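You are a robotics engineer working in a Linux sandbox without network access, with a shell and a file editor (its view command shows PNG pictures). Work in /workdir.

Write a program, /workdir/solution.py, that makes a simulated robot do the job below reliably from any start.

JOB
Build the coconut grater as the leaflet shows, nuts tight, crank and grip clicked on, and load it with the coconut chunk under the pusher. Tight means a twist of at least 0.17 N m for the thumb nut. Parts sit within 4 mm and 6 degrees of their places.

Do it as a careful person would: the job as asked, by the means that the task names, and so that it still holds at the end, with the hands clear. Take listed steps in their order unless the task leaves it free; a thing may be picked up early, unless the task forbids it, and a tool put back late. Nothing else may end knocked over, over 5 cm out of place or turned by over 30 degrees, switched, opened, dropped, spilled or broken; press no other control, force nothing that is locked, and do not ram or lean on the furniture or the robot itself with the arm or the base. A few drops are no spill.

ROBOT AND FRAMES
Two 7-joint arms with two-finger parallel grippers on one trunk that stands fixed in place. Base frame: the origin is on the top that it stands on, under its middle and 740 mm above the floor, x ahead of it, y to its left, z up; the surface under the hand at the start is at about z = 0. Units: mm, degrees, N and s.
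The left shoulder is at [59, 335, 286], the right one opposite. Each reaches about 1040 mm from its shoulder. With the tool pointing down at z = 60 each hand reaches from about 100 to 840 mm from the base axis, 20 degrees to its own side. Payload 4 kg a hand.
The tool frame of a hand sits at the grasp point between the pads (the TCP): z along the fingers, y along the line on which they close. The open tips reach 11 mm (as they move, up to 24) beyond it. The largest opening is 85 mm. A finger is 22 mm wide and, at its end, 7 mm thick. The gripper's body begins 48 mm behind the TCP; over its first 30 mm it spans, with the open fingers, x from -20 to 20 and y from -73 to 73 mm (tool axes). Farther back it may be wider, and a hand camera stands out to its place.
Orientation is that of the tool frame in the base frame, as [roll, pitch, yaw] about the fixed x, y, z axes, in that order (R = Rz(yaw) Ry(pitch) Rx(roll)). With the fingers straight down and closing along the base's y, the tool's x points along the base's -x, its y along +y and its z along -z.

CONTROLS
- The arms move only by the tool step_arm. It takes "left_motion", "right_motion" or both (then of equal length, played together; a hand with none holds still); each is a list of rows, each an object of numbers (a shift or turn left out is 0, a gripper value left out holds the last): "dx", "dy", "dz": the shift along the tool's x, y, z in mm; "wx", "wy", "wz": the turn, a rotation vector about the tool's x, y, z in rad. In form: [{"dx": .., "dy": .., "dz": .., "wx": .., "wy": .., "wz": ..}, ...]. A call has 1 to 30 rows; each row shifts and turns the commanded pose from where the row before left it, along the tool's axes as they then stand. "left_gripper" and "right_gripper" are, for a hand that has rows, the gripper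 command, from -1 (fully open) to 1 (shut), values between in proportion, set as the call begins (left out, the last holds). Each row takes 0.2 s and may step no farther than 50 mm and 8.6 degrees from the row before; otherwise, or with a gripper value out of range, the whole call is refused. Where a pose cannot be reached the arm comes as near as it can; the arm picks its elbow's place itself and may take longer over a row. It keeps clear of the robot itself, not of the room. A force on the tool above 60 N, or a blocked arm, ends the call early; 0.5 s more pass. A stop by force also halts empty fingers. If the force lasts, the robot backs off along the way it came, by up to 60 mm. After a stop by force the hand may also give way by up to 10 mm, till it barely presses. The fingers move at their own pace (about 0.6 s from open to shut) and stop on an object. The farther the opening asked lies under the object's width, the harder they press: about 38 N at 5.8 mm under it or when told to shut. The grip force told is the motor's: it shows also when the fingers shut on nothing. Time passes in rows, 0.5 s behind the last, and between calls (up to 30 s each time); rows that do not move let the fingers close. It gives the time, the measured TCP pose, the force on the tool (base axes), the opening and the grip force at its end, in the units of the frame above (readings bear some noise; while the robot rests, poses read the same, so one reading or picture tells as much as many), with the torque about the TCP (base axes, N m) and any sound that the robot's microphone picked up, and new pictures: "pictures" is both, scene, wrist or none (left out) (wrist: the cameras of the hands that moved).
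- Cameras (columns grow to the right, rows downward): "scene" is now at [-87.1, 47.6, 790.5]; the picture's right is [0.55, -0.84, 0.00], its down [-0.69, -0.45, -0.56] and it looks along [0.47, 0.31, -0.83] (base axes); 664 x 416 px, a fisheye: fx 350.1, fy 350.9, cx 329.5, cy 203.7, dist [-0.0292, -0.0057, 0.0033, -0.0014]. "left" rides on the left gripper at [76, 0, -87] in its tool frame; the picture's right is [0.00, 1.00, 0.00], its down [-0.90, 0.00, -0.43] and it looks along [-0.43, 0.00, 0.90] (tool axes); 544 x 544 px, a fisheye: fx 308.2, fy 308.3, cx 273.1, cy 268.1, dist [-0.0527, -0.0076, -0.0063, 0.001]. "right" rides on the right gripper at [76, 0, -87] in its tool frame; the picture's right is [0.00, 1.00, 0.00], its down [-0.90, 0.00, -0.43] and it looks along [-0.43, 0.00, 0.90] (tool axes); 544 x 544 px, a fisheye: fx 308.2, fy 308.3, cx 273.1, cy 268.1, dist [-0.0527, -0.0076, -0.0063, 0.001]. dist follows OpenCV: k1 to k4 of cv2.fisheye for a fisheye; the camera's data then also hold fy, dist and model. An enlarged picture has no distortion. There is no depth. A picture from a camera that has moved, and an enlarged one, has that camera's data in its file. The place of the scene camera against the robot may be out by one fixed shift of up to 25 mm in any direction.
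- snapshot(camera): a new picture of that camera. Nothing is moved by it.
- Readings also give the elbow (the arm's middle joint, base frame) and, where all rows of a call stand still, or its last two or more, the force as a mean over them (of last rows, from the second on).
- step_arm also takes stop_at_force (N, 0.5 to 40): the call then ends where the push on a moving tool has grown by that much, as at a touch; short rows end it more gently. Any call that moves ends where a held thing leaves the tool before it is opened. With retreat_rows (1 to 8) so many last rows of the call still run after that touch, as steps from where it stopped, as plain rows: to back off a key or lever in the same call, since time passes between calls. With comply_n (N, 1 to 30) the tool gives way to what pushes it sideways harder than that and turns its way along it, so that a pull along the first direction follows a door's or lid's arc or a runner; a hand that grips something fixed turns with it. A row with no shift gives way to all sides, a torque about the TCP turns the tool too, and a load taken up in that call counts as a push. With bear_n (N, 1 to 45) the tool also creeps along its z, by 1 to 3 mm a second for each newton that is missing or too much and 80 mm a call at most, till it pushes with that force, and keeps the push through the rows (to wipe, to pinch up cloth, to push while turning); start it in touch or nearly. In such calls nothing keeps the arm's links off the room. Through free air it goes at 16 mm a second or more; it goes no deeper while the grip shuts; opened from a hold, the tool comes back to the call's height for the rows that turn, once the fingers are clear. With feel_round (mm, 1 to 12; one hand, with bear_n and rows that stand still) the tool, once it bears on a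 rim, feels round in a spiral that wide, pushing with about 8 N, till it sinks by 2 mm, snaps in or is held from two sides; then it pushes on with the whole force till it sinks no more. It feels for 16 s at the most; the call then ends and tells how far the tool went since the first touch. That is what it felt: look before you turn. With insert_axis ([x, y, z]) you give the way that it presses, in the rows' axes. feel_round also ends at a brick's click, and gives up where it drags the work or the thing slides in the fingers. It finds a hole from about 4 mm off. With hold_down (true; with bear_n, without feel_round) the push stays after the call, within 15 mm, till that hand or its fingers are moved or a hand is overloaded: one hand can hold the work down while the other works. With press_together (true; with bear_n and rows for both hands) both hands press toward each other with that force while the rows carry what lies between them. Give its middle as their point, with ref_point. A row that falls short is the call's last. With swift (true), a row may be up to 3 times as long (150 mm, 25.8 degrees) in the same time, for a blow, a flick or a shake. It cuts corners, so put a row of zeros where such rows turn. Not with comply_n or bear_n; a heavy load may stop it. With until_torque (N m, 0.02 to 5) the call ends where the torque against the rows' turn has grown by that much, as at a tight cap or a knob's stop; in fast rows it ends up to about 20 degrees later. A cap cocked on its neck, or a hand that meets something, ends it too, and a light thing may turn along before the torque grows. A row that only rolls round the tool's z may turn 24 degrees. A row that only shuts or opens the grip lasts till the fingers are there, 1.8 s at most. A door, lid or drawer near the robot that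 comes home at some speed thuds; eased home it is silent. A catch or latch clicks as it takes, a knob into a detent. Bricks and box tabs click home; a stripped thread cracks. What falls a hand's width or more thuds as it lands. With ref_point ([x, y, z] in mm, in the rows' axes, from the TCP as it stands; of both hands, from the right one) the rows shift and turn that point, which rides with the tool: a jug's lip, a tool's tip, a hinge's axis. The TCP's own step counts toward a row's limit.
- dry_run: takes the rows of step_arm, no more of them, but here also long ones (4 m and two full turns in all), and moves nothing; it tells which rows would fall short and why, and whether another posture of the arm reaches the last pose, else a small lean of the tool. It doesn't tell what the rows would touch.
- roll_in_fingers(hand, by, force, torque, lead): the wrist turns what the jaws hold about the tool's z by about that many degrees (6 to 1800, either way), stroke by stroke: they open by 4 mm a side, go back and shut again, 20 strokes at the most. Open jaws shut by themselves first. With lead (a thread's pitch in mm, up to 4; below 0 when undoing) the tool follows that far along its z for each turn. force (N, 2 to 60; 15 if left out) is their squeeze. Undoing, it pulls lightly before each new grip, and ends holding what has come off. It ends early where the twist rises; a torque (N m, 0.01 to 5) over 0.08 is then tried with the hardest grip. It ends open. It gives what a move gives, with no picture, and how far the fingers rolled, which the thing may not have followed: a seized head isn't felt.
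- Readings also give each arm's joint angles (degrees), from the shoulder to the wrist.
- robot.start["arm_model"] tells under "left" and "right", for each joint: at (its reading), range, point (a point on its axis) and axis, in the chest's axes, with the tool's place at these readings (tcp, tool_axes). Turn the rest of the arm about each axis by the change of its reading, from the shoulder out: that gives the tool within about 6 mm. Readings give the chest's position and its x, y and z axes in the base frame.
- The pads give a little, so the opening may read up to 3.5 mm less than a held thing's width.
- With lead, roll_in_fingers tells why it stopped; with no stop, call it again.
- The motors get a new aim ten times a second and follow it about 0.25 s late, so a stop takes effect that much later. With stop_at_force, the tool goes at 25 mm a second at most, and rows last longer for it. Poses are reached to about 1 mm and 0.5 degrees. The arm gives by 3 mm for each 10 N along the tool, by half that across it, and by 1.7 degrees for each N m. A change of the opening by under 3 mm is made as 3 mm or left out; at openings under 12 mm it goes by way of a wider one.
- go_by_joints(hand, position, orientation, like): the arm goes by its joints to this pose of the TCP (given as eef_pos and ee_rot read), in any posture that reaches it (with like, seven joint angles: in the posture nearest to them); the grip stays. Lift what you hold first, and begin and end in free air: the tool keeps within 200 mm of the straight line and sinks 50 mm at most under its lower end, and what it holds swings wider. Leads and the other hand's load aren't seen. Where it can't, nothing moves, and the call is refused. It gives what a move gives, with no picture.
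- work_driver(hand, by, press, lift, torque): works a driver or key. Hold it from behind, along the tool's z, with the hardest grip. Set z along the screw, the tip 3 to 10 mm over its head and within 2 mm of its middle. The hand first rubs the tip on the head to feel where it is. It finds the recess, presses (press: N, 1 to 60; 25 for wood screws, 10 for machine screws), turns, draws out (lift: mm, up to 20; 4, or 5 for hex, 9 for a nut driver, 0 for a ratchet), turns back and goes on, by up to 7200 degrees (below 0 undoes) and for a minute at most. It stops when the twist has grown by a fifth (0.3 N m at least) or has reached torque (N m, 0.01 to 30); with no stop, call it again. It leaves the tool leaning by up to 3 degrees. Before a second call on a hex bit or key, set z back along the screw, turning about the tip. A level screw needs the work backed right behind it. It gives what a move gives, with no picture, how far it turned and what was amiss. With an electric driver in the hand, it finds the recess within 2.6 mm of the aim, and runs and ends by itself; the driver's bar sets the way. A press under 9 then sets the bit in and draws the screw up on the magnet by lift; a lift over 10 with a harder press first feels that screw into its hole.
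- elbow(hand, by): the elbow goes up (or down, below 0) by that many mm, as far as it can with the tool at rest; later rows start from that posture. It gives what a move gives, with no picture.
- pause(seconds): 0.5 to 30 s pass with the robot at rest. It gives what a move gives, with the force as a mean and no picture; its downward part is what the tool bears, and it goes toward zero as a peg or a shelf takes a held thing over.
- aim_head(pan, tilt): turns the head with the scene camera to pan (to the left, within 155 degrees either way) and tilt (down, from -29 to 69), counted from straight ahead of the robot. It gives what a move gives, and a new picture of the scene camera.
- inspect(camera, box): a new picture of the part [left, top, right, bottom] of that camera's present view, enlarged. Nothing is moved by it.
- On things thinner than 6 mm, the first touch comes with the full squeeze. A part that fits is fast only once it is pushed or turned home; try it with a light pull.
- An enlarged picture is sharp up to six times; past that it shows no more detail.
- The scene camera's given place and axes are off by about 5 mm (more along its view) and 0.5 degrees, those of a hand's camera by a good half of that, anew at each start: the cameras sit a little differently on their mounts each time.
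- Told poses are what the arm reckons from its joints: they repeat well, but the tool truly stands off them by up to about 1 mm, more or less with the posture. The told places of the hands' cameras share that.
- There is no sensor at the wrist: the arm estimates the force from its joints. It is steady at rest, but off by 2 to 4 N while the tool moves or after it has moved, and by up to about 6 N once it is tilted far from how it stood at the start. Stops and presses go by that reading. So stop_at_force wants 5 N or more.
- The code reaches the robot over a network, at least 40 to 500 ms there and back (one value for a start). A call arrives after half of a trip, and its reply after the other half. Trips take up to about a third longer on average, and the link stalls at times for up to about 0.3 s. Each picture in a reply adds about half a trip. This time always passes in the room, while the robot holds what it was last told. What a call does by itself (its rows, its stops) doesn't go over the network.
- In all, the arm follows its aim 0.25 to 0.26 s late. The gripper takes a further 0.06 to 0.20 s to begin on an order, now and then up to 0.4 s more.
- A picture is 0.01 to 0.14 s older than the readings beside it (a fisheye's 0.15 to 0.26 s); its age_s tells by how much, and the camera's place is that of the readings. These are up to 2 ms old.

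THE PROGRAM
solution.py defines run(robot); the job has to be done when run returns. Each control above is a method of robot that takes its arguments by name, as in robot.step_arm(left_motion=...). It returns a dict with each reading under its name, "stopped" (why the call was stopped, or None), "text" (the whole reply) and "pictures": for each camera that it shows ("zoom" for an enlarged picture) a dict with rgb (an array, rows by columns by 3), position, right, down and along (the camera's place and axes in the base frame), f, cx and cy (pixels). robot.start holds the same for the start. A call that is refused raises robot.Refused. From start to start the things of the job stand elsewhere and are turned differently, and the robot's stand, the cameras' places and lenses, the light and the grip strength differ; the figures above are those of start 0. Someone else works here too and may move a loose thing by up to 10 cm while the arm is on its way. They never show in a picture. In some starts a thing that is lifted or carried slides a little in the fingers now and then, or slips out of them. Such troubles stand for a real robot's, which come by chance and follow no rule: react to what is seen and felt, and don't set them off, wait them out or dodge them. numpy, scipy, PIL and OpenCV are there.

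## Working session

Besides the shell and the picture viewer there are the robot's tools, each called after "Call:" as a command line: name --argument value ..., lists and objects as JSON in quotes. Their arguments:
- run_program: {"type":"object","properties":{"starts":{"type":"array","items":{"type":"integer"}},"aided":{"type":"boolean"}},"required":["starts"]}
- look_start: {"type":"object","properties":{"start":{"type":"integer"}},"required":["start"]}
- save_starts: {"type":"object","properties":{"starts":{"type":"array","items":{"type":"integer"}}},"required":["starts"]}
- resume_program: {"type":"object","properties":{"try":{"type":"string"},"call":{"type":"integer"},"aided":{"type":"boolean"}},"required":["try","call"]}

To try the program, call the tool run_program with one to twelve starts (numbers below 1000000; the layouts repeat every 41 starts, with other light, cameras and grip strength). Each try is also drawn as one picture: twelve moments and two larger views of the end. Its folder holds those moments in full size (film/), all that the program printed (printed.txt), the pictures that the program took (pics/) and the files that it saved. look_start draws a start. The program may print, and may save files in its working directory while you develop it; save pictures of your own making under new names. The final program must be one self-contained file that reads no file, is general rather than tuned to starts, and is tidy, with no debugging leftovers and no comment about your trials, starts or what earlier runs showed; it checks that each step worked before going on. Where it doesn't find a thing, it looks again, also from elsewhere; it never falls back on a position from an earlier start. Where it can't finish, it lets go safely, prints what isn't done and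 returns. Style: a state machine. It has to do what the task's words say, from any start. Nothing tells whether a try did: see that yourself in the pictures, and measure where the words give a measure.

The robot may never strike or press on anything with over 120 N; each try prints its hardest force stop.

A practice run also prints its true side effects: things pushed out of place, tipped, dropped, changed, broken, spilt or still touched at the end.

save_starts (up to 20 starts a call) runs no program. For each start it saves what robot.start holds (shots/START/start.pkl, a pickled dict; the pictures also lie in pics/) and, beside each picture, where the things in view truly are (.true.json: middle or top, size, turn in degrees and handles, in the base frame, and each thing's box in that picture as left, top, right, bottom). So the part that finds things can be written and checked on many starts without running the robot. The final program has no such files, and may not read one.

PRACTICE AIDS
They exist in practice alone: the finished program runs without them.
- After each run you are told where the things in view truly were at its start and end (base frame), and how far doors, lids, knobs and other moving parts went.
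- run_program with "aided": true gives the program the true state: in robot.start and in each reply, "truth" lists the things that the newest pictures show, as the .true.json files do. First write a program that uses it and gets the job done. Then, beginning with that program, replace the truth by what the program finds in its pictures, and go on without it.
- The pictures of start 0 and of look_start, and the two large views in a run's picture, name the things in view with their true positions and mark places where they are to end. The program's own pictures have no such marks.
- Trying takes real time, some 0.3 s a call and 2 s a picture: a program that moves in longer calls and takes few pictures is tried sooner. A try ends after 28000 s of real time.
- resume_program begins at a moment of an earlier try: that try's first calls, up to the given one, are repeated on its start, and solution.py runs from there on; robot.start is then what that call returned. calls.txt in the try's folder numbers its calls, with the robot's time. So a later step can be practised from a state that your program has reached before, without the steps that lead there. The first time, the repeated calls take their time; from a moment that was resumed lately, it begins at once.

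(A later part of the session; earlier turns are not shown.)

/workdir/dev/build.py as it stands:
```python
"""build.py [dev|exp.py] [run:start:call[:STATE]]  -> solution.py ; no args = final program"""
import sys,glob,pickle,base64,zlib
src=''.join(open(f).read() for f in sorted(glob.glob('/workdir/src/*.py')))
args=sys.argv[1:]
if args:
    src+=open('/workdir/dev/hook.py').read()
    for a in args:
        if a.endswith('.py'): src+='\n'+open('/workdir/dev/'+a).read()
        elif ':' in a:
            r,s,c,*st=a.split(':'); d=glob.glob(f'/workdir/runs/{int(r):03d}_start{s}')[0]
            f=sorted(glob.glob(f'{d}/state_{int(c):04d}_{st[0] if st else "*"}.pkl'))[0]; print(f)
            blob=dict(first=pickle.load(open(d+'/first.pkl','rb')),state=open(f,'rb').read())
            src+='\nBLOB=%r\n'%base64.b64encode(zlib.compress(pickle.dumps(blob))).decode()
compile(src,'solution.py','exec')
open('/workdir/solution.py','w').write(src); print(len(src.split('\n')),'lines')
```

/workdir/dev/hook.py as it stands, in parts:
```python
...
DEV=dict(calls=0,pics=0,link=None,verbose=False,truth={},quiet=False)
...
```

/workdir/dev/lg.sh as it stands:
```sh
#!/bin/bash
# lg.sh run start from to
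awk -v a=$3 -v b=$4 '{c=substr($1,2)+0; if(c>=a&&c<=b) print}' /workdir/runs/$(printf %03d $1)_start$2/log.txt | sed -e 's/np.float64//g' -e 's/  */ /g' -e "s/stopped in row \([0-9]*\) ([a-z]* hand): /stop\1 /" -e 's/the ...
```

```bash
cd /workdir; python3 dev/build.py; for s in 41 47 53; do echo == $s; dev/lg.sh 51 $s 90 460 140 | grep "TEST\|!!\|blob.*err\|t_force': 12\|t_force': 8}\|gripper': 1.0} .* w [1-9]" | cut -c1-140 | head -70; done | head -150
```

```text
3072 lines
== 41
[94 311s] blob [220. 448.] 855 hood 1.22 err[-2.2 0.2 -0.1] y114.0 t0 #44
[99 325s] TEST feed hood rough 16 [225. 444. 39.] [ 0. 0. 139.] 16
[106 340s] step left 3 {'gripper': 1.0} [231.4, 442.8, 72.7] F [0.9, 0.8, 5.6] w 40.9 40.3 
[120 369s] TEST lock pin nudge 16 [159. 154. 9.] [68. 0. 0.] 0
[124 381s] step left 10 {'t_force': 8} [147.6, 146.6, 24.5] F [1.3, 1.9, 1.2] w 0.0 33.7 
[125 386s] step left 18 {'t_force': 12} [216.2, 146.8, 24.1] F [-2.3, 2.3, 2.6] w 0.0 33.3 
[131 404s] blob [182. 176.] 139 pin 1.14 err[ 0.2 -1.6 -0.2] y-110.0 t0 #55
[131 404s] TEST lock pin rough 8 [192. 172. 9.] [ 0. 0. 183.] 20
[142 431s] step right 3 {'gripper': 1.0} [165.8, 183.3, 27.8] F [1.7, 0.6, 0.4] w 17.9 42.9 
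[155 454s] TEST crank nudge 16 [289. 26. 10.] [-34. 59. 0.] 0
[162 472s] step left 10 {'t_force': 8} [312.4, 7.6, 26.7] F [-0.2, 1.0, 0.4] w 0.0 34.0 
[163 476s] step left 18 {'t_force': 12} [279.1, 67.2, 26.6] F [0.1, 0.1, -0.5] w 0.0 32.9 
[167 484s] blob [ 260. -203.] 1280 crank 0.45 err[ 31.8 -244.7 -1. ] y65.0 t88 #63
[168 484s] blob [260. 56.] 295 crank 1.25 err[-0. 0.3 -0.9] y65.0 t88 #64
[169 484s] TEST crank rough 16 [264. 49. 10.] [ 0. 0. 181.] 20
[176 508s] step left 3 {'gripper': 1.0} [259.6, 16.8, 28.5] F [-0.3, 1.5, 1.6] w 24.4 43.0 
[188 531s] TEST crank grip nudge 16 [188. -10. 11.] [ 34. -59. 0.] 0
[193 545s] step left 9 {'t_force': 8} [181.5, 13.5, 24.9] F [0.1, 0.2, 0.5] w 0.0 31.5 
[194 549s] step left 18 {'t_force': 12} [216.1, -45.7, 24.6] F [-1.9, 2.2, -0.2] w 0.0 32.4 
[200 568s] blob [ 265. -217.] 1485 grip 0.02 err[ 3.8 -161.5 11.6] y115.0 t87 #73
[201 568s] blob [219. -69.] 103 grip 1.21 err[ 0.2 -0.1 0.3] y115.0 t87 #74
[201 568s] TEST crank grip rough 16 [216. -70. 11.] [ 0. 0. 182.] 16
[208 583s] step left 3 {'gripper': 1.0} [225.0, -66.2, 28.4] F [-1.5, 1.1, 1.0] w 20.7 43.3 
[222 619s] TEST thumb nut nudge 16 [367. 57. 12.] [-34. -59. 0.] 0
[229 644s] step left 10 {'t_force': 8} [386.5, 90.9, 25.8] F [0.2, 1.8, -1.1] w 0.0 33.7 
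[230 648s] step left 17 {'t_force': 12} [351.8, 31.9, 25.3] F [0.3, 2.0, -1.1] w 0.0 34.1 
[234 656s] blob [ 381. -175.] 120 nut 0.70 err[ 74.9 -83.5 -0.2] y-47.0 t0 #80
[235 656s] blob [333. -6.] 97 nut 0.91 err[ 0.2 -0.7 -0.2] y-139.0 t0 #81
[238 662s] TEST thumb nut rough 16 [336. 0. 12.] [ 0. 0. 176.] 20
[245 676s] step left 3 {'gripper': 1.0} [336.3, 0.3, 33.4] F [-1.2, 1.4, 0.8] w 24.1 42.6 
[257 698s] TEST grater drum nudge 16 [388. -48. 46.] [-34. 59. 0.] 0
[264 719s] step right 9 {'t_force': 8} [419.8, -87.5, 35.1] F [2.4, -0.7, 1.1] w 0.0 33.9 
[265 723s] step right 18 {'t_force': 12} [385.9, -28.4, 35.3] F [2.2, -0.1, 1.4] w 0.0 34.2 
[269 732s] blob [ 251. -213.] 1460 drum 0.27 err[ -49.6 -213.9 -20.9] y28.0 t0 #89
[270 732s] blob [340. -8.] 397 drum 0.93 err[-1.8 0.2 0.1] y28.0 t0 #90
[272 732s] TEST grater drum rough 16 [343. -11. 46.] [ 0. 0. 114.] 20
[279 752s] step right 3 {'gripper': 1.0} [348.5, -12.5, 97.7] F [2.2, 1.9, 2.8] w 12.0 42.6 
[291 774s] TEST drum cradle nudge 16 [293. 297. 34.] [-34. -59. 0.] 0
[298 806s] step left 9 {'t_force': 8} [334.4, 353.8, 26.4] F [0.5, 1.4, 1.2] w 0.0 34.3 
[299 810s] step left 17 {'t_force': 12} [299.6, 294.2, 26.6] F [-0.2, 1.9, -0.4] w 0.0 34.6 
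[304 820s] blob [264. 265.] 964 cradle 1.10 err[ 0.7 -0.8 0. ] y21.0 t0 #98
[306 828s] TEST drum cradle rough 16 [266. 265. 35.] [ 0. 0. 176.] 16
[313 842s] step left 3 {'gripper': 1.0} [271.4, 261.6, 35.6] F [-0.5, 1.4, 3.7] w 55.7 42.6 
[325 866s] TEST coconut chunk nudge 16 [531. 203. 12.] [ 0. -68. 0.] 0
[333 885s] step right 9 {'t_force': 8} [518.3, 231.5, 25.9] F [-1.1, -0.5, -0.2] w 0.0 35.1 
[334 890s] step right 17 {'t_force': 12} [517.6, 164.3, 26.4] F [0.6, 1.2, -0.1] w 0.0 34.4 
[339 902s] blob [534. 150.] 15 chunk 1.10 err[ 0.4 0.3 -0.2] y-58.0 t0 #108
[339 902s] TEST coconut chunk rough 16 [545. 145. 12.] [ 0. 0. 169.] 20
[359 940s] TEST pusher nudge 16 [466. 2. 35.] [-59. -34. 0.] 0
[363 953s] step right 10 {'t_force': 8} [501.5, 14.8, 25.8] F [1.5, -0.5, 1.5] w 0.0 34.2 
[364 958s] step right 18 {'t_force': 12} [442.4, -19.2, 25.2] F [2.2, 0.9, -0.2] w 0.0 35.0 
[368 966s] blob [ 448. -174.] 153 pusher 0.40 err[ 33.9 -139.1 -0.5] y-157.0 t0 #116
[369 966s] blob [ 377. -171.] 109 pusher 0.48 err[ -36.3 -141. -0.5] y-157.0 t0 #117
[370 966s] blob [423. -29.] 95 pusher 1.00 err[-1. -0.2 -0.5] y-157.0 t0 #118
[370 966s] TEST pusher rough 16 [415. -28. 35.] [ 0. 0. 155.] 16
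[377 982s] step right 3 {'gripper': 1.0} [418.6, -26.8, 56.0] F [2.2, 0.7, 2.3] w 32.5 42.7 
[389 1003s] TEST post nudge 0 [529. 353. 50.] 
[389 1003s] TEST post rough 16 [529. 353. 50.] [ 0. 0. 123.] 16
[399 1024s] step left 3 {'gripper': 1.0} [534.3, 355.1, 89.7] F [0.8, 0.4, 3.1] w 28.0 42.6 
[402 1028s] !! carry: the post has left the fingers
[406 1035s] blob [514. 350.] 335 post 1.13 err[-0.8 -0.5 -0.3] y113.0 t0 #128
[412 1043s] TEST catch bowl nudge 8 [436. 445. 22.] [-59. -34. 0.] 0
[417 1054s] step left 9 {'t_force': 8} [491.6, 470.3, 25.5] F [-0.9, -0.2, 0.9] w 0.0 33.8 
[418 1059s] step left 18 {'t_force': 12} [431.8, 435.9, 25.8] F [0.3, 1.0, 0.1] w 0.0 34.0 
[424 1077s] blob [380. 418.] 1080 bowl 0.91 err[-2. 0.4 0.7] y-163.0 t0 #134
[429 1084s] TEST catch bowl rough 16 [385. 415. 22.] [ 0. 0. 160.] 20
[436 1097s] step left 3 {'gripper': 1.0} [411.5, 381.8, 50.3] F [-1.9, -0.4, 2.5] w 5.6 40.8 
[450 1123s] !! Not done: catch bowl, post, lock pin, drum cradle, grater drum, feed hood, thumb nut, thumb nut, crank, crank grip, coconut c
== 47
[91 301s] blob [178. 383.] 892 hood 1.15 err[ 1.4 1. -0.2] y54.0 t0 #40
[98 315s] TEST feed hood rough 16 [178. 380. 39.] [ 0. 0. 139.] 16
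[106 328s] step left 3 {'gripper': 1.0} [187.8, 377.6, 73.6] F [1.8, 2.4, 8.0] w 40.7 40.8 
[119 353s] TEST lock pin nudge 16 [238. 61. 9.] [-59. -34. 0.] 0
[124 370s] step left 9 {'t_force': 8} [271.5, 65.2, 24.1] F [-2.5, 1.3, 0.0] w 0.0 30.4 
[125 374s] step left 17 {'t_force': 12} [212.9, 29.9, 24.5] F [-0.9, 2.1, -0.8] w 0.0 30.9 
[130 384s] blob [216. 10.] 125 pin 1.08 err[ 0.1 1.2 -0.2] y72.0 t0 #53
[130 384s] TEST lock pin rough 16 [206. 16. 9.] [ 0. 0. 183.] 20
[138 404s] step left 3 {'gripper': 1.0} [236.1, 3.6, 27.2] F [-1.1, 2.5, 3.5] w 17.9 41.8 
[150 424s] TEST crank nudge 16 [456. -68. 10.] [ 34. -59. 0.] 0
[157 443s] step right 10 {'t_force': 8} [438.2, -36.3, 26.2] F [0.4, 0.4, 0.6] w 0.0 33.3 
[158 447s] step right 18 {'t_force': 12} [472.0, -95.1, 26.8] F [-1.5, 1.5, 1.3] w 0.0 33.2 
[163 459s] blob [487. -89.] 228 crank 1.21 err[ 1.8 -0.9 -1. ] y-98.0 t88 #61
[165 459s] TEST crank rough 16 [480. -85. 10.] [ 0. 0. 181.] 20
[172 474s] step right 3 {'gripper': 1.0} [490.2, -83.5, 29.9] F [0.4, 2.3, 1.8] w 9.1 42.1 
[186 506s] TEST crank grip nudge 16 [ 378. -104. 11.] [59. 34. 0.] 0
[191 525s] step right 10 {'t_force': 8} [341.1, -117.0, 25.0] F [1.2, -0.9, 1.4] w 0.0 33.7 
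[192 529s] step right 17 {'t_force': 12} [400.1, -82.5, 24.5] F [1.3, -0.8, 2.3] w 0.0 34.3 
[196 536s] blob [ 256. -262.] 1487 grip 0.09 err[-202.6 -141.9 11.6] y131.0 t88 #69
[197 536s] blob [ 454. -224.] 144 grip 0.31 err[ 27. -145.8 0.4] y131.0 t88 #70
[198 536s] blob [ 381. -221.] 102 grip 0.52 err[ -41.3 -154.7 0.4] y131.0 t88 #71
[199 536s] blob [429. -73.] 88 grip 1.09 err[ 0.1 -0.8 0.4] y131.0 t88 #72
[199 536s] TEST crank grip rough 16 [432. -70. 11.] [ 0. 0. 181.] 16
[206 552s] step right 3 {'gripper': 1.0} [427.0, -72.9, 28.4] F [1.4, 0.2, 2.5] w 20.9 41.8 
[218 577s] TEST thumb nut nudge 16 [181. 189. 12.] [ 34. -59. 0.] 0
[223 590s] step right 9 {'t_force': 8} [173.6, 215.7, 30.0] F [1.5, 1.1, 1.0] w 0.0 28.3 
[224 594s] step right 17 {'t_force': 12} [209.1, 157.0, 29.9] F [0.5, 0.7, -0.1] w 0.0 28.8 
[228 602s] blob [215. 129.] 99 nut 0.98 err[ 1.4 -0.7 -0.3] y174.0 t0 #78
[230 602s] blob [ -6. 314.] 36 nut 0.29 err[-222.5 170.3 0.3] y174.0 t0 #80
[231 602s] TEST thumb nut rough 16 [214. 131. 12.] [ 0. 0. 177.] 20
[238 617s] step right 3 {'gripper': 1.0} [219.9, 134.6, 33.1] F [0.2, 1.5, 1.7] w 24.7 41.7 
[251 640s] TEST grater drum nudge 16 [532. -14. 46.] [-68. 0. 0.] 0
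[259 669s] step right 10 {'t_force': 8} [571.1, -26.9, 34.5] F [1.4, -0.3, 0.4] w 0.0 32.3 
[260 673s] step right 17 {'t_force': 12} [503.2, -26.5, 35.2] F [1.5, 0.7, -0.6] w 0.0 32.7 
[265 687s] blob [466. -12.] 435 drum 0.98 err[ 0. -1. 0.2] y-34.0 t0 #87
[265 687s] TEST grater drum rough 16 [468. -13. 46.] [ 0. 0. 114.] 20
[272 705s] step right 3 {'gripper': 1.0} [471.5, -15.3, 99.4] F [-0.4, -0.4, 3.4] w 11.8 41.9 
[284 727s] TEST drum cradle nudge 16 [413. 337. 36.] [-59. -34. 0.] 0
[291 747s] step left 9 {'t_force': 8} [489.5, 375.7, 27.0] F [0.2, 2.6, 0.0] w 0.0 33.5 
[292 751s] step left 18 {'t_force': 12} [429.8, 341.5, 27.1] F [-0.7, 2.9, -1.4] w 0.0 33.3 
[297 761s] blob [370. 334.] 1068 cradle 1.19 err[-0.4 -0.6 0.1] y-107.0 t0 #93
[302 770s] TEST drum cradle rough 16 [372. 330. 35.] [ 0. 0. 176.] 16
[309 785s] step left 3 {'gripper': 1.0} [376.7, 325.1, 34.4] F [0.0, 0.5, 0.5] w 55.5 41.5 
[329 827s] blob [ 79. -155.] 906 cradle 1.15 err[0.3 1.6 0.1] y129.0 t0 #110
[331 835s] TEST coconut chunk nudge 16 [381. 32. 12.] [ 34. -59. 0.] 0
[336 851s] step left 10 {'t_force': 8} [373.4, 68.0, 26.0] F [1.1, 3.7, -1.0] w 0.0 30.3 
[337 855s] step left 17 {'t_force': 12} [408.2, 8.6, 26.6] F [-2.1, 2.6, -0.6] w 0.0 30.4 
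[341 863s] blob [409. -27.] 98 chunk 0.99 err[ 0.3 1.4 -0.3] y-67.0 t0 #113
[341 863s] TEST coconut chunk rough 16 [408. -24. 12.] [ 0. 0. 170.] 20
[360 894s] TEST pusher nudge 16 [314. 85. 35.] [ 59. -34. 0.] 0
[364 905s] step left 10 {'t_force': 8} [280.4, 96.0, 25.0] F [-1.0, 0.6, 0.3] w 0.0 34.1 
[365 909s] step left 17 {'t_force': 12} [339.6, 61.7, 25.6] F [0.8, -0.9, 0.1] w 0.0 33.5 
[369 918s] blob [359. 63.] 58 pusher 0.93 err[ 0.4 1. -0.4] y150.0 t0 #119
[369 918s] TEST pusher rough 16 [367. 56. 35.] [ 0. 0. 155.] 16
[376 930s] step left 3 {'gripper': 1.0} [373.5, 57.9, 56.0] F [-0.3, 1.6, -0.2] w 32.7 41.8 
[388 952s] TEST post nudge 16 [322. 196. 51.] [ 34. -59. 0.] 0
[393 963s] step left 10 {'t_force': 8} [316.0, 232.3, 26.1] F [0.5, 3.9, -0.3] w 0.0 33.3 
[394 967s] step left 17 {'t_force': 12} [350.8, 173.2, 25.5] F [1.0, 5.4, 0.6] w 0.0 33.8 
[399 976s] blob [358. 135.] 285 post 1.06 err[ 0.3 1.4 -0.6] y164.0 t0 #127
[403 984s] TEST post rough 16 [352. 139. 51.] [ 0. 0. 124.] 16
[410 998s] step left 3 {'gripper': 1.0} [359.0, 142.4, 86.9] F [0.9, 4.0, 3.6] w 28.1 42.1 
[423 1021s] TEST catch bowl nudge 16 [434. 437. 22.] [-59. -34. 0.] 0
[428 1034s] step left 9 {'t_force': 8} [489.6, 455.6, 22.0] F [-0.4, 0.7, 0.5] w 0.0 27.2 
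[429 1039s] step left 18 {'t_force': 12} [431.0, 421.2, 22.1] F [-0.4, 1.2, -1.0] w 0.0 27.1 
[434 1048s] blob [375. 430.] 1065 bowl 0.95 err[ 1.4 -0.2 0.8] y-101.0 t0 #137
[436 1048s] TEST catch bowl rough 16 [379. 425. 22.] [ 0. 0. 160.] 20
[443 1063s] step left 3 {'gripper': 1.0} [384.6, 382.3, 48.5] F [-0.3, 2.0, -1.4] w 4.9 39.1 
[457 1087s] !! Not done: catch bowl, post, lock pin, drum cradle, grater drum, feed hood, thumb nut, thumb nut, crank, crank grip, coconut c
== 53
[95 283s] blob [245. 390.] 876 hood 1.26 err[-0.3 0.1 -0. ] y-92.0 t0 #47
[104 293s] TEST feed hood rough 16 [249. 384. 39.] [ 0. 0. 139.] 16
[111 306s] step left 3 {'gripper': 1.0} [254.7, 379.6, 74.3] F [0.7, -3.0, 9.1] w 45.5 30.4 
[123 327s] TEST lock pin nudge 16 [237. 238. 9.] [-34. -59. 0.] 0
[129 345s] step left 9 {'t_force': 8} [259.1, 250.3, 26.0] F [2.8, -1.0, 0.2] w 0.0 26.7 
[130 349s] step left 18 {'t_force': 12} [225.2, 190.6, 25.7] F [1.6, -1.5, 1.9] w 0.0 26.5 
[135 358s] blob [319. 185.] 115 pin 1.22 err[-0.4 1.2 -0. ] y52.0 t0 #62
[135 358s] TEST lock pin rough 16 [308. 194. 9.] [ 0. 0. 182.] 20
[143 377s] step left 3 {'gripper': 1.0} [333.8, 173.9, 27.8] F [1.9, 0.5, 0.0] w 17.8 33.1 
[155 398s] TEST crank nudge 0 [426. -92. 10.] 
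[155 398s] TEST crank rough 16 [426. -92. 10.] [ 0. 0. 183.] 20
```

```bash
cd /workdir; cat > dev/e29.py <<'E'
DEV.update(mishaps=16,cpu=1500,simtime=3200)
E
python3 dev/build.py dev e29.py
```

```text
3251 lines
```

Call:
run_program --starts '[44,46,51,52,54,56,57,59,66,67,68,69]' --aided true

```text
start 44: the program ran to its end; ended at 1481 s after 627 calls; force stops 0; side effects: none; picture: runs/052_start44/film.png
truly, at the start (base frame, mm): green grater base middle [420.0, 145.0, 23.0], turned -90.0 degrees; white catch bowl middle [493.0, 361.0, 21.0], turned -124.0 degrees; square post middle [298.0, 88.0, 51.0], turned -118.0 degrees; lock pin middle [106.0, 143.0, 9.0], turned -3.0 degrees; drum cradle middle [311.0, 272.0, 35.0], turned -175.0 degrees; grater drum middle [534.0, 248.0, 46.0], turned 112.0 degrees; feed hood middle [189.0, 371.0, 39.0], turned 55.0 degrees; coconut chunk middle [512.0, 83.0, 12.0], turned 102.0 degrees; wooden pusher middle [107.0, 62.0, 35.0], turned 68.0 degrees; thumb nut middle [292.0, 33.0, 12.0], turned 71.0 degrees; thumb nut middle [393.0, -141.0, 12.0], turned 166.0 degrees; grater crank middle [516.0, -9.0, 11.0], turned 177.0 degrees; crank grip middle [271.0, 160.0, 11.0], turned 88.0 degrees; rusty cone middle [450.0, -220.0, 26.0], turned -90.0 degrees; brass top nut middle [380.0, -220.0, 11.0], turned -90.0 degrees; coconut grater leaflet middle [684.0, 180.0, 133.0], turned -90.0 degrees
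truly, at the end (base frame, mm): green grater base middle [420.0, 145.0, 23.0], turned -90.0 degrees; white catch bowl middle [421.0, 178.0, 37.0], turned -93.0 degrees; square post middle [420.0, 105.0, 67.0], turned -90.0 degrees; lock pin middle [411.0, 105.0, 32.0], turned -89.0 degrees; drum cradle middle [420.0, 105.0, 136.0], turned -90.0 degrees; grater drum middle [420.0, 94.0, 151.0], turned -180.0 degrees; feed hood middle [420.0, 105.0, 190.0], turned -90.0 degrees; coconut chunk middle [420.0, 102.0, 187.0], turned 90.0 degrees; wooden pusher middle [421.0, 105.0, 234.0], turned -90.0 degrees; thumb nut middle [476.0, 105.0, 171.0], turned 109.0 degrees; thumb nut middle [364.0, 105.0, 171.0], turned -174.0 degrees; grater crank middle [419.0, 46.0, 117.0], turned 160.0 degrees; crank grip middle [418.0, 31.0, 82.0], turned -2.0 degrees
[626] The grater is built and loaded.
drops 0

start 46: the program ran to its end; ended at 1276 s after 646 calls; force stops 0; side effects: none; picture: runs/052_start46/film.png
truly, at the start (base frame, mm): green grater base middle [420.0, 195.0, 23.0], turned -90.0 degrees; white catch bowl middle [487.0, 361.0, 21.0], turned 21.0 degrees; square post middle [405.0, 502.0, 51.0], turned -56.0 degrees; lock pin middle [301.0, 124.0, 9.0], turned -173.0 degrees; drum cradle middle [190.0, 253.0, 35.0], turned -67.0 degrees; grater drum middle [516.0, -3.0, 46.0], turned 48.0 degrees; feed hood middle [291.0, 453.0, 39.0], turned 58.0 degrees; coconut chunk middle [202.0, -18.0, 12.0], turned 89.0 degrees; wooden pusher middle [307.0, -49.0, 35.0], turned -53.0 degrees; thumb nut middle [140.0, 14.0, 12.0], turned 165.0 degrees; thumb nut middle [394.0, 36.0, 12.0], turned -42.0 degrees; grater crank middle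 [279.0, 26.0, 11.0], turned -156.0 degrees; crank grip middle [524.0, 218.0, 11.0], turned -145.0 degrees; brass top nut middle [380.0, -170.0, 11.0], turned -90.0 degrees; rusty cone middle [450.0, -170.0, 26.0], turned -90.0 degrees; coconut grater leaflet middle [669.0, 260.0, 133.0], turned -92.0 degrees
truly, at the end (base frame, mm): green grater base middle [420.0, 195.0, 23.0], turned -90.0 degrees; white catch bowl middle [421.0, 229.0, 37.0], turned 52.0 degrees; square post middle [420.0, 155.0, 67.0], turned -90.0 degrees; lock pin middle [411.0, 155.0, 32.0], turned -91.0 degrees; drum cradle middle [421.0, 155.0, 136.0], turned -91.0 degrees; grater drum middle [420.0, 141.0, 151.0], turned -1.0 degrees; feed hood middle [420.0, 154.0, 190.0], turned -90.0 degrees; coconut chunk middle [424.0, 153.0, 187.0], turned 87.0 degrees; wooden pusher middle [422.0, 153.0, 234.0], turned 0.0 degrees; thumb nut middle [365.0, 156.0, 171.0], turned 150.0 degrees; thumb nut middle [477.0, 155.0, 171.0], turned 73.0 degrees; grater crank middle [423.0, 93.0, 118.0], turned 1.0 degrees; crank grip middle [426.0, 77.0, 83.0], turned -179.0 degrees
[98] grasp: the catch bowl is not where it was
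[645] The grater is built and loaded.
drops 0

start 51: the program ran to its end; ended at 1444 s after 656 calls; force stops 0; side effects: none; picture: runs/052_start51/film.png
truly, at the start (base frame, mm): green grater base middle [426.0, 280.0, 23.0], turned -79.0 degrees; white catch bowl middle [485.0, 497.0, 21.0], turned -174.0 degrees; square post middle [465.0, 94.0, 51.0], turned -87.0 degrees; lock pin middle [405.0, 53.0, 9.0], turned -11.0 degrees; drum cradle middle [380.0, 497.0, 35.0], turned -12.0 degrees; grater drum middle [137.0, 175.0, 46.0], turned -163.0 degrees; feed hood middle [185.0, 485.0, 39.0], turned 124.0 degrees; coconut chunk middle [367.0, 142.0, 12.0], turned -164.0 degrees; wooden pusher middle [239.0, 57.0, 35.0], turned 124.0 degrees; thumb nut middle [278.0, 130.0, 12.0], turned -86.0 degrees; thumb nut middle [473.0, 38.0, 12.0], turned -58.0 degrees; grater crank middle [240.0, 241.0, 11.0], turned -45.0 degrees; crank grip middle [323.0, 65.0, 11.0], turned -130.0 degrees; rusty cone middle [450.0, -120.0, 26.0], turned -90.0 degrees; brass top nut middle [380.0, -120.0, 11.0], turned -90.0 degrees; pimento mill middle [400.0, -230.0, 81.0], turned -90.0 degrees
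truly, at the end (base frame, mm): green grater base middle [426.0, 280.0, 23.0], turned -79.0 degrees; white catch bowl middle [420.0, 312.0, 37.0], turned -44.0 degrees; square post middle [434.0, 241.0, 67.0], turned -79.0 degrees; lock pin middle [425.0, 239.0, 32.0], turned -79.0 degrees; drum cradle middle [434.0, 242.0, 136.0], turned -79.0 degrees; grater drum middle [437.0, 230.0, 151.0], turned -169.0 degrees; feed hood middle [433.0, 242.0, 190.0], turned -79.0 degrees; coconut chunk middle [438.0, 241.0, 188.0], turned -172.0 degrees; wooden pusher middle [432.0, 241.0, 234.0], turned -169.0 degrees; thumb nut middle [379.0, 231.0, 171.0], turned 4.0 degrees; thumb nut middle [489.0, 253.0, 171.0], turned 2.0 degrees; grater crank middle [446.0, 183.0, 118.0], turned -174.0 degrees; crank grip middle [448.0, 167.0, 83.0], turned 11.0 degrees
[242] insert: the feed hood stopped 6 mm short of its seat
[655] The grater is built and loaded.
drops 0

start 52: the program ran to its end; ended at 1378 s after 637 calls; force stops 0; side effects: none; picture: runs/052_start52/film.png
truly, at the start (base frame, mm): green grater base middle [370.0, 295.0, 23.0], turned -90.0 degrees; white catch bowl middle [428.0, 513.0, 21.0], turned 169.0 degrees; square post middle [228.0, 320.0, 51.0], turned -179.0 degrees; lock pin middle [481.0, 369.0, 9.0], turned 151.0 degrees; drum cradle middle [216.0, 407.0, 35.0], turned -82.0 degrees; grater drum middle [134.0, 57.0, 46.0], turned 88.0 degrees; feed hood middle [253.0, 537.0, 39.0], turned 97.0 degrees; coconut chunk middle [161.0, 235.0, 12.0], turned 76.0 degrees; wooden pusher middle [242.0, 89.0, 35.0], turned 59.0 degrees; thumb nut middle [483.0, 296.0, 12.0], turned 128.0 degrees; thumb nut middle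 [214.0, 24.0, 12.0], turned 3.0 degrees; grater crank middle [442.0, 92.0, 11.0], turned 176.0 degrees; crank grip middle [493.0, 160.0, 11.0], turned 148.0 degrees; rusty cone middle [400.0, -70.0, 26.0], turned -90.0 degrees; brass top nut middle [330.0, -70.0, 11.0], turned -90.0 degrees; pimento mill middle [350.0, -180.0, 81.0], turned -90.0 degrees
truly, at the end (base frame, mm): green grater base middle [370.0, 295.0, 23.0], turned -90.0 degrees; white catch bowl middle [369.0, 327.0, 37.0], turned -72.0 degrees; square post middle [370.0, 255.0, 67.0], turned -90.0 degrees; lock pin middle [362.0, 255.0, 32.0], turned -90.0 degrees; drum cradle middle [370.0, 255.0, 136.0], turned -90.0 degrees; grater drum middle [370.0, 243.0, 151.0], turned -180.0 degrees; feed hood middle [370.0, 255.0, 190.0], turned -90.0 degrees; coconut chunk middle [161.0, 235.0, 12.0], turned 76.0 degrees; wooden pusher middle [242.0, 89.0, 35.0], turned 59.0 degrees; thumb nut middle [379.0, 141.0, 12.0], turned -34.0 degrees; thumb nut middle [214.0, 24.0, 12.0], turned 3.0 degrees; grater crank middle [442.0, 92.0, 11.0], turned 176.0 degrees; crank grip middle [493.0, 160.0, 11.0], turned 148.0 degrees; brass top nut middle [330.0, -70.0, 11.0], turned -90.0 degrees; rusty cone middle [400.0, -70.0, 26.0], turned -90.0 degrees; scrap tin middle [210.0, -105.0, 11.0], turned -90.0 degrees
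[177] approach: there is no way to the drum cradle
[183] grasp: the right arm did not get through
[185] approach: there is no way to the drum cradle
[190] grasp: the right arm did not get through
[212] approach: there is no way to the drum cradle
[232] approach: there is no way to the drum cradle
[241] lift: the right arm did not get through
[248] approach: there is no way to the drum cradle
[323] approach: there is no way to the feed hood
[369] approach: there is no way to the thumb nut
[379] grasp: the thumb nut is not where it was
[457] lift: the right arm did not get through
[493] lift: the right arm did not get through
[508] lift: the right arm did not get through
[617] grasp: the thumb nut is not where it was
[635] carry: the right arm was stopped on its way
[636] DEV LIMIT searches
[636] Not done: thumb nut, thumb nut, crank, crank grip, coconut chunk, pusher
drops 0

start 54: the program ran to its end; ended at 1414 s after 723 calls; force stops 0; side effects: none; picture: runs/052_start54/film.png
truly, at the start (base frame, mm): green grater base middle [446.0, 331.0, 23.0], turned -91.0 degrees; white catch bowl middle [415.0, 515.0, 21.0], turned -169.0 degrees; square post middle [526.0, 466.0, 51.0], turned 96.0 degrees; lock pin middle [361.0, 27.0, 9.0], turned -163.0 degrees; drum cradle middle [125.0, 470.0, 35.0], turned 28.0 degrees; grater drum middle [502.0, 116.0, 46.0], turned -81.0 degrees; feed hood middle [188.0, 277.0, 39.0], turned 137.0 degrees; coconut chunk middle [420.0, 177.0, 12.0], turned 54.0 degrees; wooden pusher middle [219.0, 93.0, 35.0], turned 175.0 degrees; thumb nut middle [145.0, 104.0, 12.0], turned -134.0 degrees; thumb nut middle [477.0, 195.0, 12.0], turned -132.0 degrees; grater crank middle [467.0, 10.0, 11.0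], turned 69.0 degrees; crank grip middle [546.0, 232.0, 11.0], turned -78.0 degrees; rusty cone middle [450.0, -70.0, 26.0], turned -90.0 degrees; brass top nut middle [380.0, -70.0, 11.0], turned -90.0 degrees; pimento mill middle [400.0, -180.0, 81.0], turned -90.0 degrees
truly, at the end (base frame, mm): green grater base middle [447.0, 332.0, 23.0], turned -91.0 degrees; white catch bowl middle [447.0, 366.0, 37.0], turned -172.0 degrees; square post middle [446.0, 292.0, 67.0], turned 89.0 degrees; lock pin middle [437.0, 292.0, 32.0], turned -90.0 degrees; drum cradle middle [447.0, 293.0, 136.0], turned -91.0 degrees; grater drum middle [447.0, 278.0, 151.0], turned 0.0 degrees; feed hood middle [446.0, 292.0, 190.0], turned -91.0 degrees; coconut chunk middle [445.0, 287.0, 187.0], turned 92.0 degrees; wooden pusher middle [445.0, 291.0, 234.0], turned -1.0 degrees; thumb nut middle [503.0, 292.0, 171.0], turned -39.0 degrees; thumb nut middle [391.0, 293.0, 171.0], turned -145.0 degrees; grater crank middle [445.0, 231.0, 117.0], turned 164.0 degrees; crank grip middle [444.0, 215.0, 82.0], turned -1.0 degrees
[722] The grater is built and loaded.
drops 0

start 56: the program ran to its end; ended at 1803 s after 841 calls; force stops 0; side effects: none; picture: runs/052_start56/film.png
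truly, at the start (base frame, mm): green grater base middle [405.0, 133.0, 23.0], turned -86.0 degrees; white catch bowl middle [462.0, 335.0, 21.0], turned -58.0 degrees; square post middle [288.0, 136.0, 51.0], turned -49.0 degrees; lock pin middle [177.0, 186.0, 9.0], turned 132.0 degrees; drum cradle middle [314.0, 320.0, 35.0], turned -93.0 degrees; grater drum middle [434.0, -35.0, 46.0], turned 68.0 degrees; feed hood middle [197.0, 429.0, 39.0], turned 118.0 degrees; coconut chunk middle [244.0, 216.0, 12.0], turned -85.0 degrees; wooden pusher middle [249.0, -51.0, 35.0], turned 8.0 degrees; thumb nut middle [124.0, -48.0, 12.0], turned -126.0 degrees; thumb nut middle [420.0, -145.0, 12.0], turned -175.0 degrees; grater crank middle [107.0, 188.0, 11.0], turned -94.0 degrees; crank grip middle [301.0, 8.0, 11.0], turned -89.0 degrees; brass top nut middle [380.0, -220.0, 11.0], turned -90.0 degrees; rusty cone middle [450.0, -220.0, 26.0], turned -90.0 degrees; coconut grater leaflet middle [684.0, 180.0, 133.0], turned -90.0 degrees
truly, at the end (base frame, mm): green grater base middle [405.0, 134.0, 23.0], turned -86.0 degrees; white catch bowl middle [403.0, 166.0, 37.0], turned 68.0 degrees; square post middle [409.0, 94.0, 67.0], turned -86.0 degrees; lock pin middle [399.0, 93.0, 32.0], turned -87.0 degrees; drum cradle middle [409.0, 94.0, 136.0], turned -86.0 degrees; grater drum middle [410.0, 80.0, 151.0], turned -177.0 degrees; feed hood middle [409.0, 93.0, 190.0], turned -86.0 degrees; coconut chunk middle [412.0, 93.0, 188.0], turned -86.0 degrees; wooden pusher middle [407.0, 93.0, 234.0], turned 4.0 degrees; thumb nut middle [353.0, 90.0, 171.0], turned 160.0 degrees; thumb nut middle [465.0, 98.0, 171.0], turned -60.0 degrees; grater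 crank middle [413.0, 32.0, 117.0], turned 163.0 degrees; crank grip middle [412.0, 17.0, 82.0], turned 2.0 degrees
[190] lift: the right arm did not get through
[281] lift: the left arm did not get through
[341] carry: the right arm was stopped on its way
[420] insert: the thumb nut stopped 10 mm short of its seat
[432] insert: the thumb nut stopped 9 mm short of its seat
[840] The grater is built and loaded.
drops 0

start 57: the program ran to its end; ended at 716 s after 349 calls; force stops 0; side effects: none; picture: runs/052_start57/film.png
truly, at the start (base frame, mm): green grater base middle [410.0, 235.0, 23.0], turned -90.0 degrees; white catch bowl middle [430.0, 493.0, 21.0], turned -9.0 degrees; square post middle [522.0, 207.0, 51.0], turned 174.0 degrees; lock pin middle [297.0, 33.0, 9.0], turned 4.0 degrees; drum cradle middle [253.0, 389.0, 35.0], turned 74.0 degrees; grater drum middle [442.0, 64.0, 46.0], turned 173.0 degrees; feed hood middle [212.0, 487.0, 39.0], turned 93.0 degrees; coconut chunk middle [291.0, 303.0, 12.0], turned 100.0 degrees; wooden pusher middle [252.0, 195.0, 35.0], turned 46.0 degrees; thumb nut middle [224.0, 57.0, 12.0], turned 128.0 degrees; thumb nut middle [244.0, 106.0, 12.0], turned 115.0 degrees; grater crank middle [463.0, -20.0, 11.0], turned 12.0 degrees; crank grip middle [235.0, 291.0, 11.0], turned 174.0 degrees; rusty cone middle [450.0, -120.0, 26.0], turned -90.0 degrees; brass top nut middle [380.0, -120.0, 11.0], turned -90.0 degrees; pimento mill middle [400.0, -230.0, 81.0], turned -90.0 degrees
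truly, at the end (base frame, mm): green grater base middle [410.0, 235.0, 23.0], turned -90.0 degrees; white catch bowl middle [410.0, 268.0, 37.0], turned 21.0 degrees; square post middle [410.0, 195.0, 67.0], turned -89.0 degrees; lock pin middle [402.0, 195.0, 32.0], turned -89.0 degrees; drum cradle middle [410.0, 195.0, 136.0], turned -89.0 degrees; grater drum middle [409.0, 203.0, 151.0], turned -1.0 degrees; feed hood middle [212.0, 487.0, 39.0], turned 93.0 degrees; coconut chunk middle [291.0, 303.0, 12.0], turned 100.0 degrees; wooden pusher middle [252.0, 195.0, 35.0], turned 46.0 degrees; thumb nut middle [224.0, 57.0, 12.0], turned 128.0 degrees; thumb nut middle [244.0, 106.0, 12.0], turned 115.0 degrees; grater crank middle [463.0, -20.0, 11.0], turned 12.0 degrees; crank grip middle [235.0, 291.0, 11.0], turned 174.0 degrees
[211] verify: the grater drum is not on its seat
[348] Not done: grater drum, feed hood, thumb nut, thumb nut, crank, crank grip, coconut chunk, pusher
drops 0

start 59: the program ran to its end; ended at 1846 s after 829 calls; force stops 0; side effects: none; picture: runs/052_start59/film.png
truly, at the start (base frame, mm): green grater base middle [377.0, 198.0, 23.0], turned -89.0 degrees; white catch bowl middle [441.0, 500.0, 21.0], turned 55.0 degrees; square post middle [502.0, 209.0, 51.0], turned 35.0 degrees; lock pin middle [250.0, 157.0, 9.0], turned -111.0 degrees; drum cradle middle [295.0, 354.0, 35.0], turned -87.0 degrees; grater drum middle [504.0, 74.0, 46.0], turned 100.0 degrees; feed hood middle [126.0, 200.0, 39.0], turned -4.0 degrees; coconut chunk middle [271.0, 423.0, 12.0], turned -12.0 degrees; wooden pusher middle [200.0, -49.0, 35.0], turned -148.0 degrees; thumb nut middle [301.0, -55.0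, 12.0], turned -128.0 degrees; thumb nut middle [347.0, 19.0, 12.0], turned 12.0 degrees; grater crank middle [407.0, -34.0, 11.0], turned -109.0 degrees; crank grip middle [257.0, 85.0, 11.0], turned -93.0 degrees; brass top nut middle [380.0, -170.0, 11.0], turned -90.0 degrees; rusty cone middle [450.0, -170.0, 26.0], turned -90.0 degrees; scrap tin middle [260.0, -205.0, 11.0], turned -90.0 degrees
truly, at the end (base frame, mm): green grater base middle [377.0, 198.0, 23.0], turned -89.0 degrees; white catch bowl middle [377.0, 231.0, 37.0], turned 58.0 degrees; square post middle [378.0, 158.0, 67.0], turned 91.0 degrees; lock pin middle [369.0, 157.0, 32.0], turned -90.0 degrees; drum cradle middle [378.0, 158.0, 136.0], turned -90.0 degrees; grater drum middle [379.0, 145.0, 150.0], turned -179.0 degrees; feed hood middle [378.0, 157.0, 190.0], turned -89.0 degrees; coconut chunk middle [378.0, 158.0, 187.0], turned -175.0 degrees; wooden pusher middle [376.0, 156.0, 234.0], turned -89.0 degrees; thumb nut middle [434.0, 158.0, 171.0], turned -69.0 degrees; thumb nut middle [322.0, 157.0, 171.0], turned -61.0 degrees; grater crank middle [379.0, 97.0, 117.0], turned 161.0 degrees; crank grip middle [379.0, 81.0, 82.0], turned -1.0 degrees
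[141] grasp: the catch bowl is not where it was
[292] insert: the feed hood stopped 24 mm short of its seat
[322] insert: the feed hood stopped 30 mm short of its seat
[600] lift: the right arm did not get through
[622] carry: the left arm was stopped on its way
[765] carry: the left arm was stopped on its way
[827] The grater is built and loaded.
drops 0

start 66: the program ran to its end; ended at 1316 s after 585 calls; force stops 0; side effects: grater crank is still touched; picture: runs/052_start66/film.png
truly, at the start (base frame, mm): green grater base middle [461.0, 293.0, 23.0], turned 91.0 degrees; white catch bowl middle [449.0, 548.0, 21.0], turned 85.0 degrees; square post middle [409.0, 444.0, 51.0], turned 119.0 degrees; lock pin middle [273.0, 463.0, 9.0], turned -76.0 degrees; drum cradle middle [344.0, 331.0, 35.0], turned -180.0 degrees; grater drum middle [238.0, 255.0, 46.0], turned -29.0 degrees; feed hood middle [278.0, 563.0, 39.0], turned -109.0 degrees; coconut chunk middle [259.0, 330.0, 12.0], turned 10.0 degrees; wooden pusher middle [391.0, 121.0, 35.0], turned 37.0 degrees; thumb nut middle [185.0, 413.0, 12.0], turned -56.0 degrees; thumb nut middle [348.0, 448.0, 12.0], turned -138.0 degrees; grater crank middle [241.0, 126.0, 11.0], turned 59.0 degrees; crank grip middle [86.0, 130.0, 11.0], turned 2.0 degrees; brass top nut middle [380.0, -70.0, 11.0], turned -90.0 degrees; rusty cone middle [450.0, -70.0, 26.0], turned -90.0 degrees; pimento mill middle [400.0, -180.0, 81.0], turned -90.0 degrees
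truly, at the end (base frame, mm): green grater base middle [436.0, 268.0, 23.0], turned 115.0 degrees; white catch bowl middle [450.0, 240.0, 37.0], turned -161.0 degrees; square post middle [419.0, 305.0, 67.0], turned 114.0 degrees; lock pin middle [427.0, 308.0, 32.0], turned 114.0 degrees; drum cradle middle [418.0, 305.0, 136.0], turned 112.0 degrees; grater drum middle [413.0, 318.0, 151.0], turned 21.0 degrees; feed hood middle [418.0, 306.0, 190.0], turned 111.0 degrees; coconut chunk middle [259.0, 330.0, 12.0], turned 10.0 degrees; wooden pusher middle [391.0, 121.0, 35.0], turned 37.0 degrees; thumb nut middle [366.0, 284.0, 171.0], turned 34.0 degrees; thumb nut middle [470.0, 326.0, 171.0], turned -72.0 degrees; grater crank middle [391.0, 385.0, 226.0], turned -158.0 degrees; crank grip middle [86.0, 130.0, 11.0], turned 2.0 degrees; coconut grater leaflet middle [660.0, 361.0, 133.0], turned -84.0 degrees
[552] steady: the crank leaves the other hand no way to the chute
[554] steady: the crank leaves the other hand no way to the chute
[556] steady: the crank leaves the other hand no way to the chute
[558] steady: the crank leaves the other hand no way to the chute
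[560] steady: the crank leaves the other hand no way to the chute
[562] steady: the crank leaves the other hand no way to the chute
[564] steady: the crank leaves the other hand no way to the chute
[566] steady: the crank leaves the other hand no way to the chute
[568] steady: the crank leaves the other hand no way to the chute
[570] steady: the crank leaves the other hand no way to the chute
[572] steady: the crank leaves the other hand no way to the chute
[574] steady: the crank leaves the other hand no way to the chute
[576] steady: the crank leaves the other hand no way to the chute
[578] steady: the crank leaves the other hand no way to the chute
[580] steady: the crank leaves the other hand no way to the chute
[582] steady: the crank leaves the other hand no way to the chute
[584] steady: the crank leaves the other hand no way to the chute
[584] DEV LIMIT
[584] Not done: crank, crank grip, coconut chunk, pusher
drops 0

start 67: the program ran to its end; ended at 1312 s after 672 calls; force stops 0; side effects: none; picture: runs/052_start67/film.png
truly, at the start (base frame, mm): green grater base middle [407.0, 88.0, 23.0], turned -85.0 degrees; white catch bowl middle [462.0, 366.0, 21.0], turned -92.0 degrees; square post middle [84.0, 229.0, 51.0], turned -47.0 degrees; lock pin middle [455.0, -83.0, 9.0], turned 178.0 degrees; drum cradle middle [358.0, 256.0, 35.0], turned -97.0 degrees; grater drum middle [87.0, 50.0, 46.0], turned 96.0 degrees; feed hood middle [328.0, 358.0, 39.0], turned 112.0 degrees; coconut chunk middle [204.0, 366.0, 12.0], turned -90.0 degrees; wooden pusher middle [248.0, 88.0, 35.0], turned 40.0 degrees; thumb nut middle [254.0, -150.0, 12.0], turned 154.0 degrees; thumb nut middle [336.0, -46.0, 12.0], turned 93.0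 degrees; grater crank middle [218.0, -62.0, 11.0], turned 43.0 degrees; crank grip middle [195.0, -158.0, 11.0], turned 77.0 degrees; rusty cone middle [400.0, -270.0, 26.0], turned -90.0 degrees; brass top nut middle [330.0, -270.0, 11.0], turned -90.0 degrees; pimento mill middle [350.0, -380.0, 81.0], turned -90.0 degrees
truly, at the end (base frame, mm): green grater base middle [407.0, 88.0, 23.0], turned -85.0 degrees; white catch bowl middle [405.0, 120.0, 37.0], turned -87.0 degrees; square post middle [411.0, 47.0, 67.0], turned -85.0 degrees; lock pin middle [401.0, 46.0, 32.0], turned -83.0 degrees; drum cradle middle [411.0, 47.0, 136.0], turned -85.0 degrees; grater drum middle [411.0, 35.0, 151.0], turned 5.0 degrees; feed hood middle [410.0, 47.0, 190.0], turned -86.0 degrees; coconut chunk middle [407.0, 49.0, 187.0], turned 5.0 degrees; wooden pusher middle [408.0, 47.0, 234.0], turned 94.0 degrees; thumb nut middle [466.0, 52.0, 171.0], turned -131.0 degrees; thumb nut middle [355.0, 43.0, 171.0], turned 53.0 degrees; grater crank middle [414.0, -13.0, 118.0], turned 180.0 degrees; crank grip middle [415.0, -28.0, 83.0], turned -175.0 degrees
[191] grasp: the grater drum is not where it was
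[671] The grater is built and loaded.
drops 0

start 68: the program ran to its end; ended at 815 s after 360 calls; force stops 0; side effects: none; picture: runs/052_start68/film.png
truly, at the start (base frame, mm): green grater base middle [370.0, 300.0, 23.0], turned -88.0 degrees; white catch bowl middle [417.0, 489.0, 21.0], turned 132.0 degrees; square post middle [478.0, 386.0, 51.0], turned -175.0 degrees; lock pin middle [39.0, 131.0, 9.0], turned 171.0 degrees; drum cradle middle [211.0, 291.0, 35.0], turned 120.0 degrees; grater drum middle [410.0, 141.0, 46.0], turned -23.0 degrees; feed hood middle [206.0, 525.0, 39.0], turned 143.0 degrees; coconut chunk middle [224.0, 140.0, 12.0], turned -2.0 degrees; wooden pusher middle [487.0, 280.0, 35.0], turned 174.0 degrees; thumb nut middle [81.0, 231.0, 12.0], turned -131.0 degrees; thumb nut middle [458.0, 31.0, 12.0], turned 81.0 degrees; grater crank middle [273.0, 44.0, 11.0], turned -47.0 degrees; crank grip middle [303.0, 162.0, 11.0], turned 142.0 degrees; rusty cone middle [400.0, -70.0, 26.0], turned -90.0 degrees; brass top nut middle [330.0, -70.0, 11.0], turned -90.0 degrees; pimento mill middle [350.0, -180.0, 81.0], turned -90.0 degrees
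truly, at the end (base frame, mm): green grater base middle [370.0, 300.0, 23.0], turned -88.0 degrees; white catch bowl middle [369.0, 331.0, 37.0], turned 165.0 degrees; square post middle [371.0, 260.0, 67.0], turned -88.0 degrees; lock pin middle [118.0, 126.0, 9.0], turned 91.0 degrees; drum cradle middle [211.0, 291.0, 35.0], turned 120.0 degrees; grater drum middle [410.0, 141.0, 46.0], turned -23.0 degrees; feed hood middle [206.0, 525.0, 39.0], turned 143.0 degrees; coconut chunk middle [224.0, 140.0, 12.0], turned -2.0 degrees; wooden pusher middle [487.0, 280.0, 35.0], turned 174.0 degrees; thumb nut middle [81.0, 231.0, 12.0], turned -131.0 degrees; thumb nut middle [458.0, 31.0, 12.0], turned 81.0 degrees; grater crank middle [273.0, 44.0, 11.0], turned -47.0 degrees; crank grip middle [303.0, 162.0, 11.0], turned 142.0 degrees
[129] approach: there is no way to the lock pin
[148] study: what was taken for the lock pin is something else
[156] approach: there is no way to the lock pin
[182] approach: there is no way to the lock pin
[359] Not done: lock pin, drum cradle, grater drum, feed hood, thumb nut, thumb nut, crank, crank grip, coconut chunk, pusher
drops 0

start 69: the program ran to its end; ended at 1329 s after 674 calls; force stops 0; side effects: none; picture: runs/052_start69/film.png
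truly, at the start (base frame, mm): green grater base middle [395.0, 123.0, 23.0], turned -84.0 degrees; white catch bowl middle [406.0, 416.0, 21.0], turned 68.0 degrees; square post middle [503.0, 11.0, 51.0], turned -68.0 degrees; lock pin middle [312.0, -53.0, 9.0], turned 161.0 degrees; drum cradle middle [453.0, 293.0, 35.0], turned -87.0 degrees; grater drum middle [231.0, 53.0, 46.0], turned 159.0 degrees; feed hood middle [188.0, 403.0, 39.0], turned 96.0 degrees; coconut chunk middle [542.0, 154.0, 12.0], turned 98.0 degrees; wooden pusher middle [249.0, -15.0, 35.0], turned -97.0 degrees; thumb nut middle [358.0, -150.0, 12.0], turned -145.0 degrees; thumb nut middle [298.0, -125.0, 12.0], turned 45.0 degrees; grater crank middle [199.0, -120.0, 11.0], turned -172.0 degrees; crank grip middle [457.0, -68.0, 11.0], turned 53.0 degrees; rusty cone middle [450.0, -220.0, 26.0], turned -90.0 degrees; brass top nut middle [380.0, -220.0, 11.0], turned -90.0 degrees; coconut grater leaflet middle [684.0, 180.0, 133.0], turned -90.0 degrees
truly, at the end (base frame, mm): green grater base middle [395.0, 123.0, 23.0], turned -84.0 degrees; white catch bowl middle [393.0, 157.0, 37.0], turned 104.0 degrees; square post middle [399.0, 83.0, 67.0], turned -85.0 degrees; lock pin middle [390.0, 82.0, 32.0], turned -86.0 degrees; drum cradle middle [400.0, 84.0, 136.0], turned -85.0 degrees; grater drum middle [401.0, 72.0, 150.0], turned -175.0 degrees; feed hood middle [399.0, 83.0, 190.0], turned -85.0 degrees; coconut chunk middle [399.0, 83.0, 187.0], turned 96.0 degrees; wooden pusher middle [398.0, 84.0, 234.0], turned -85.0 degrees; thumb nut middle [344.0, 79.0, 171.0], turned 117.0 degrees; thumb nut middle [455.0, 89.0, 171.0], turned 139.0 degrees; grater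 crank middle [405.0, 24.0, 117.0], turned 174.0 degrees; crank grip middle [405.0, 9.0, 82.0], turned 4.0 degrees
[541] align: the crank has moved
[565] insert: the crank grip stopped 16 mm short of its seat
[587] align: the crank has moved
[673] The grater is built and loaded.
drops 0
```

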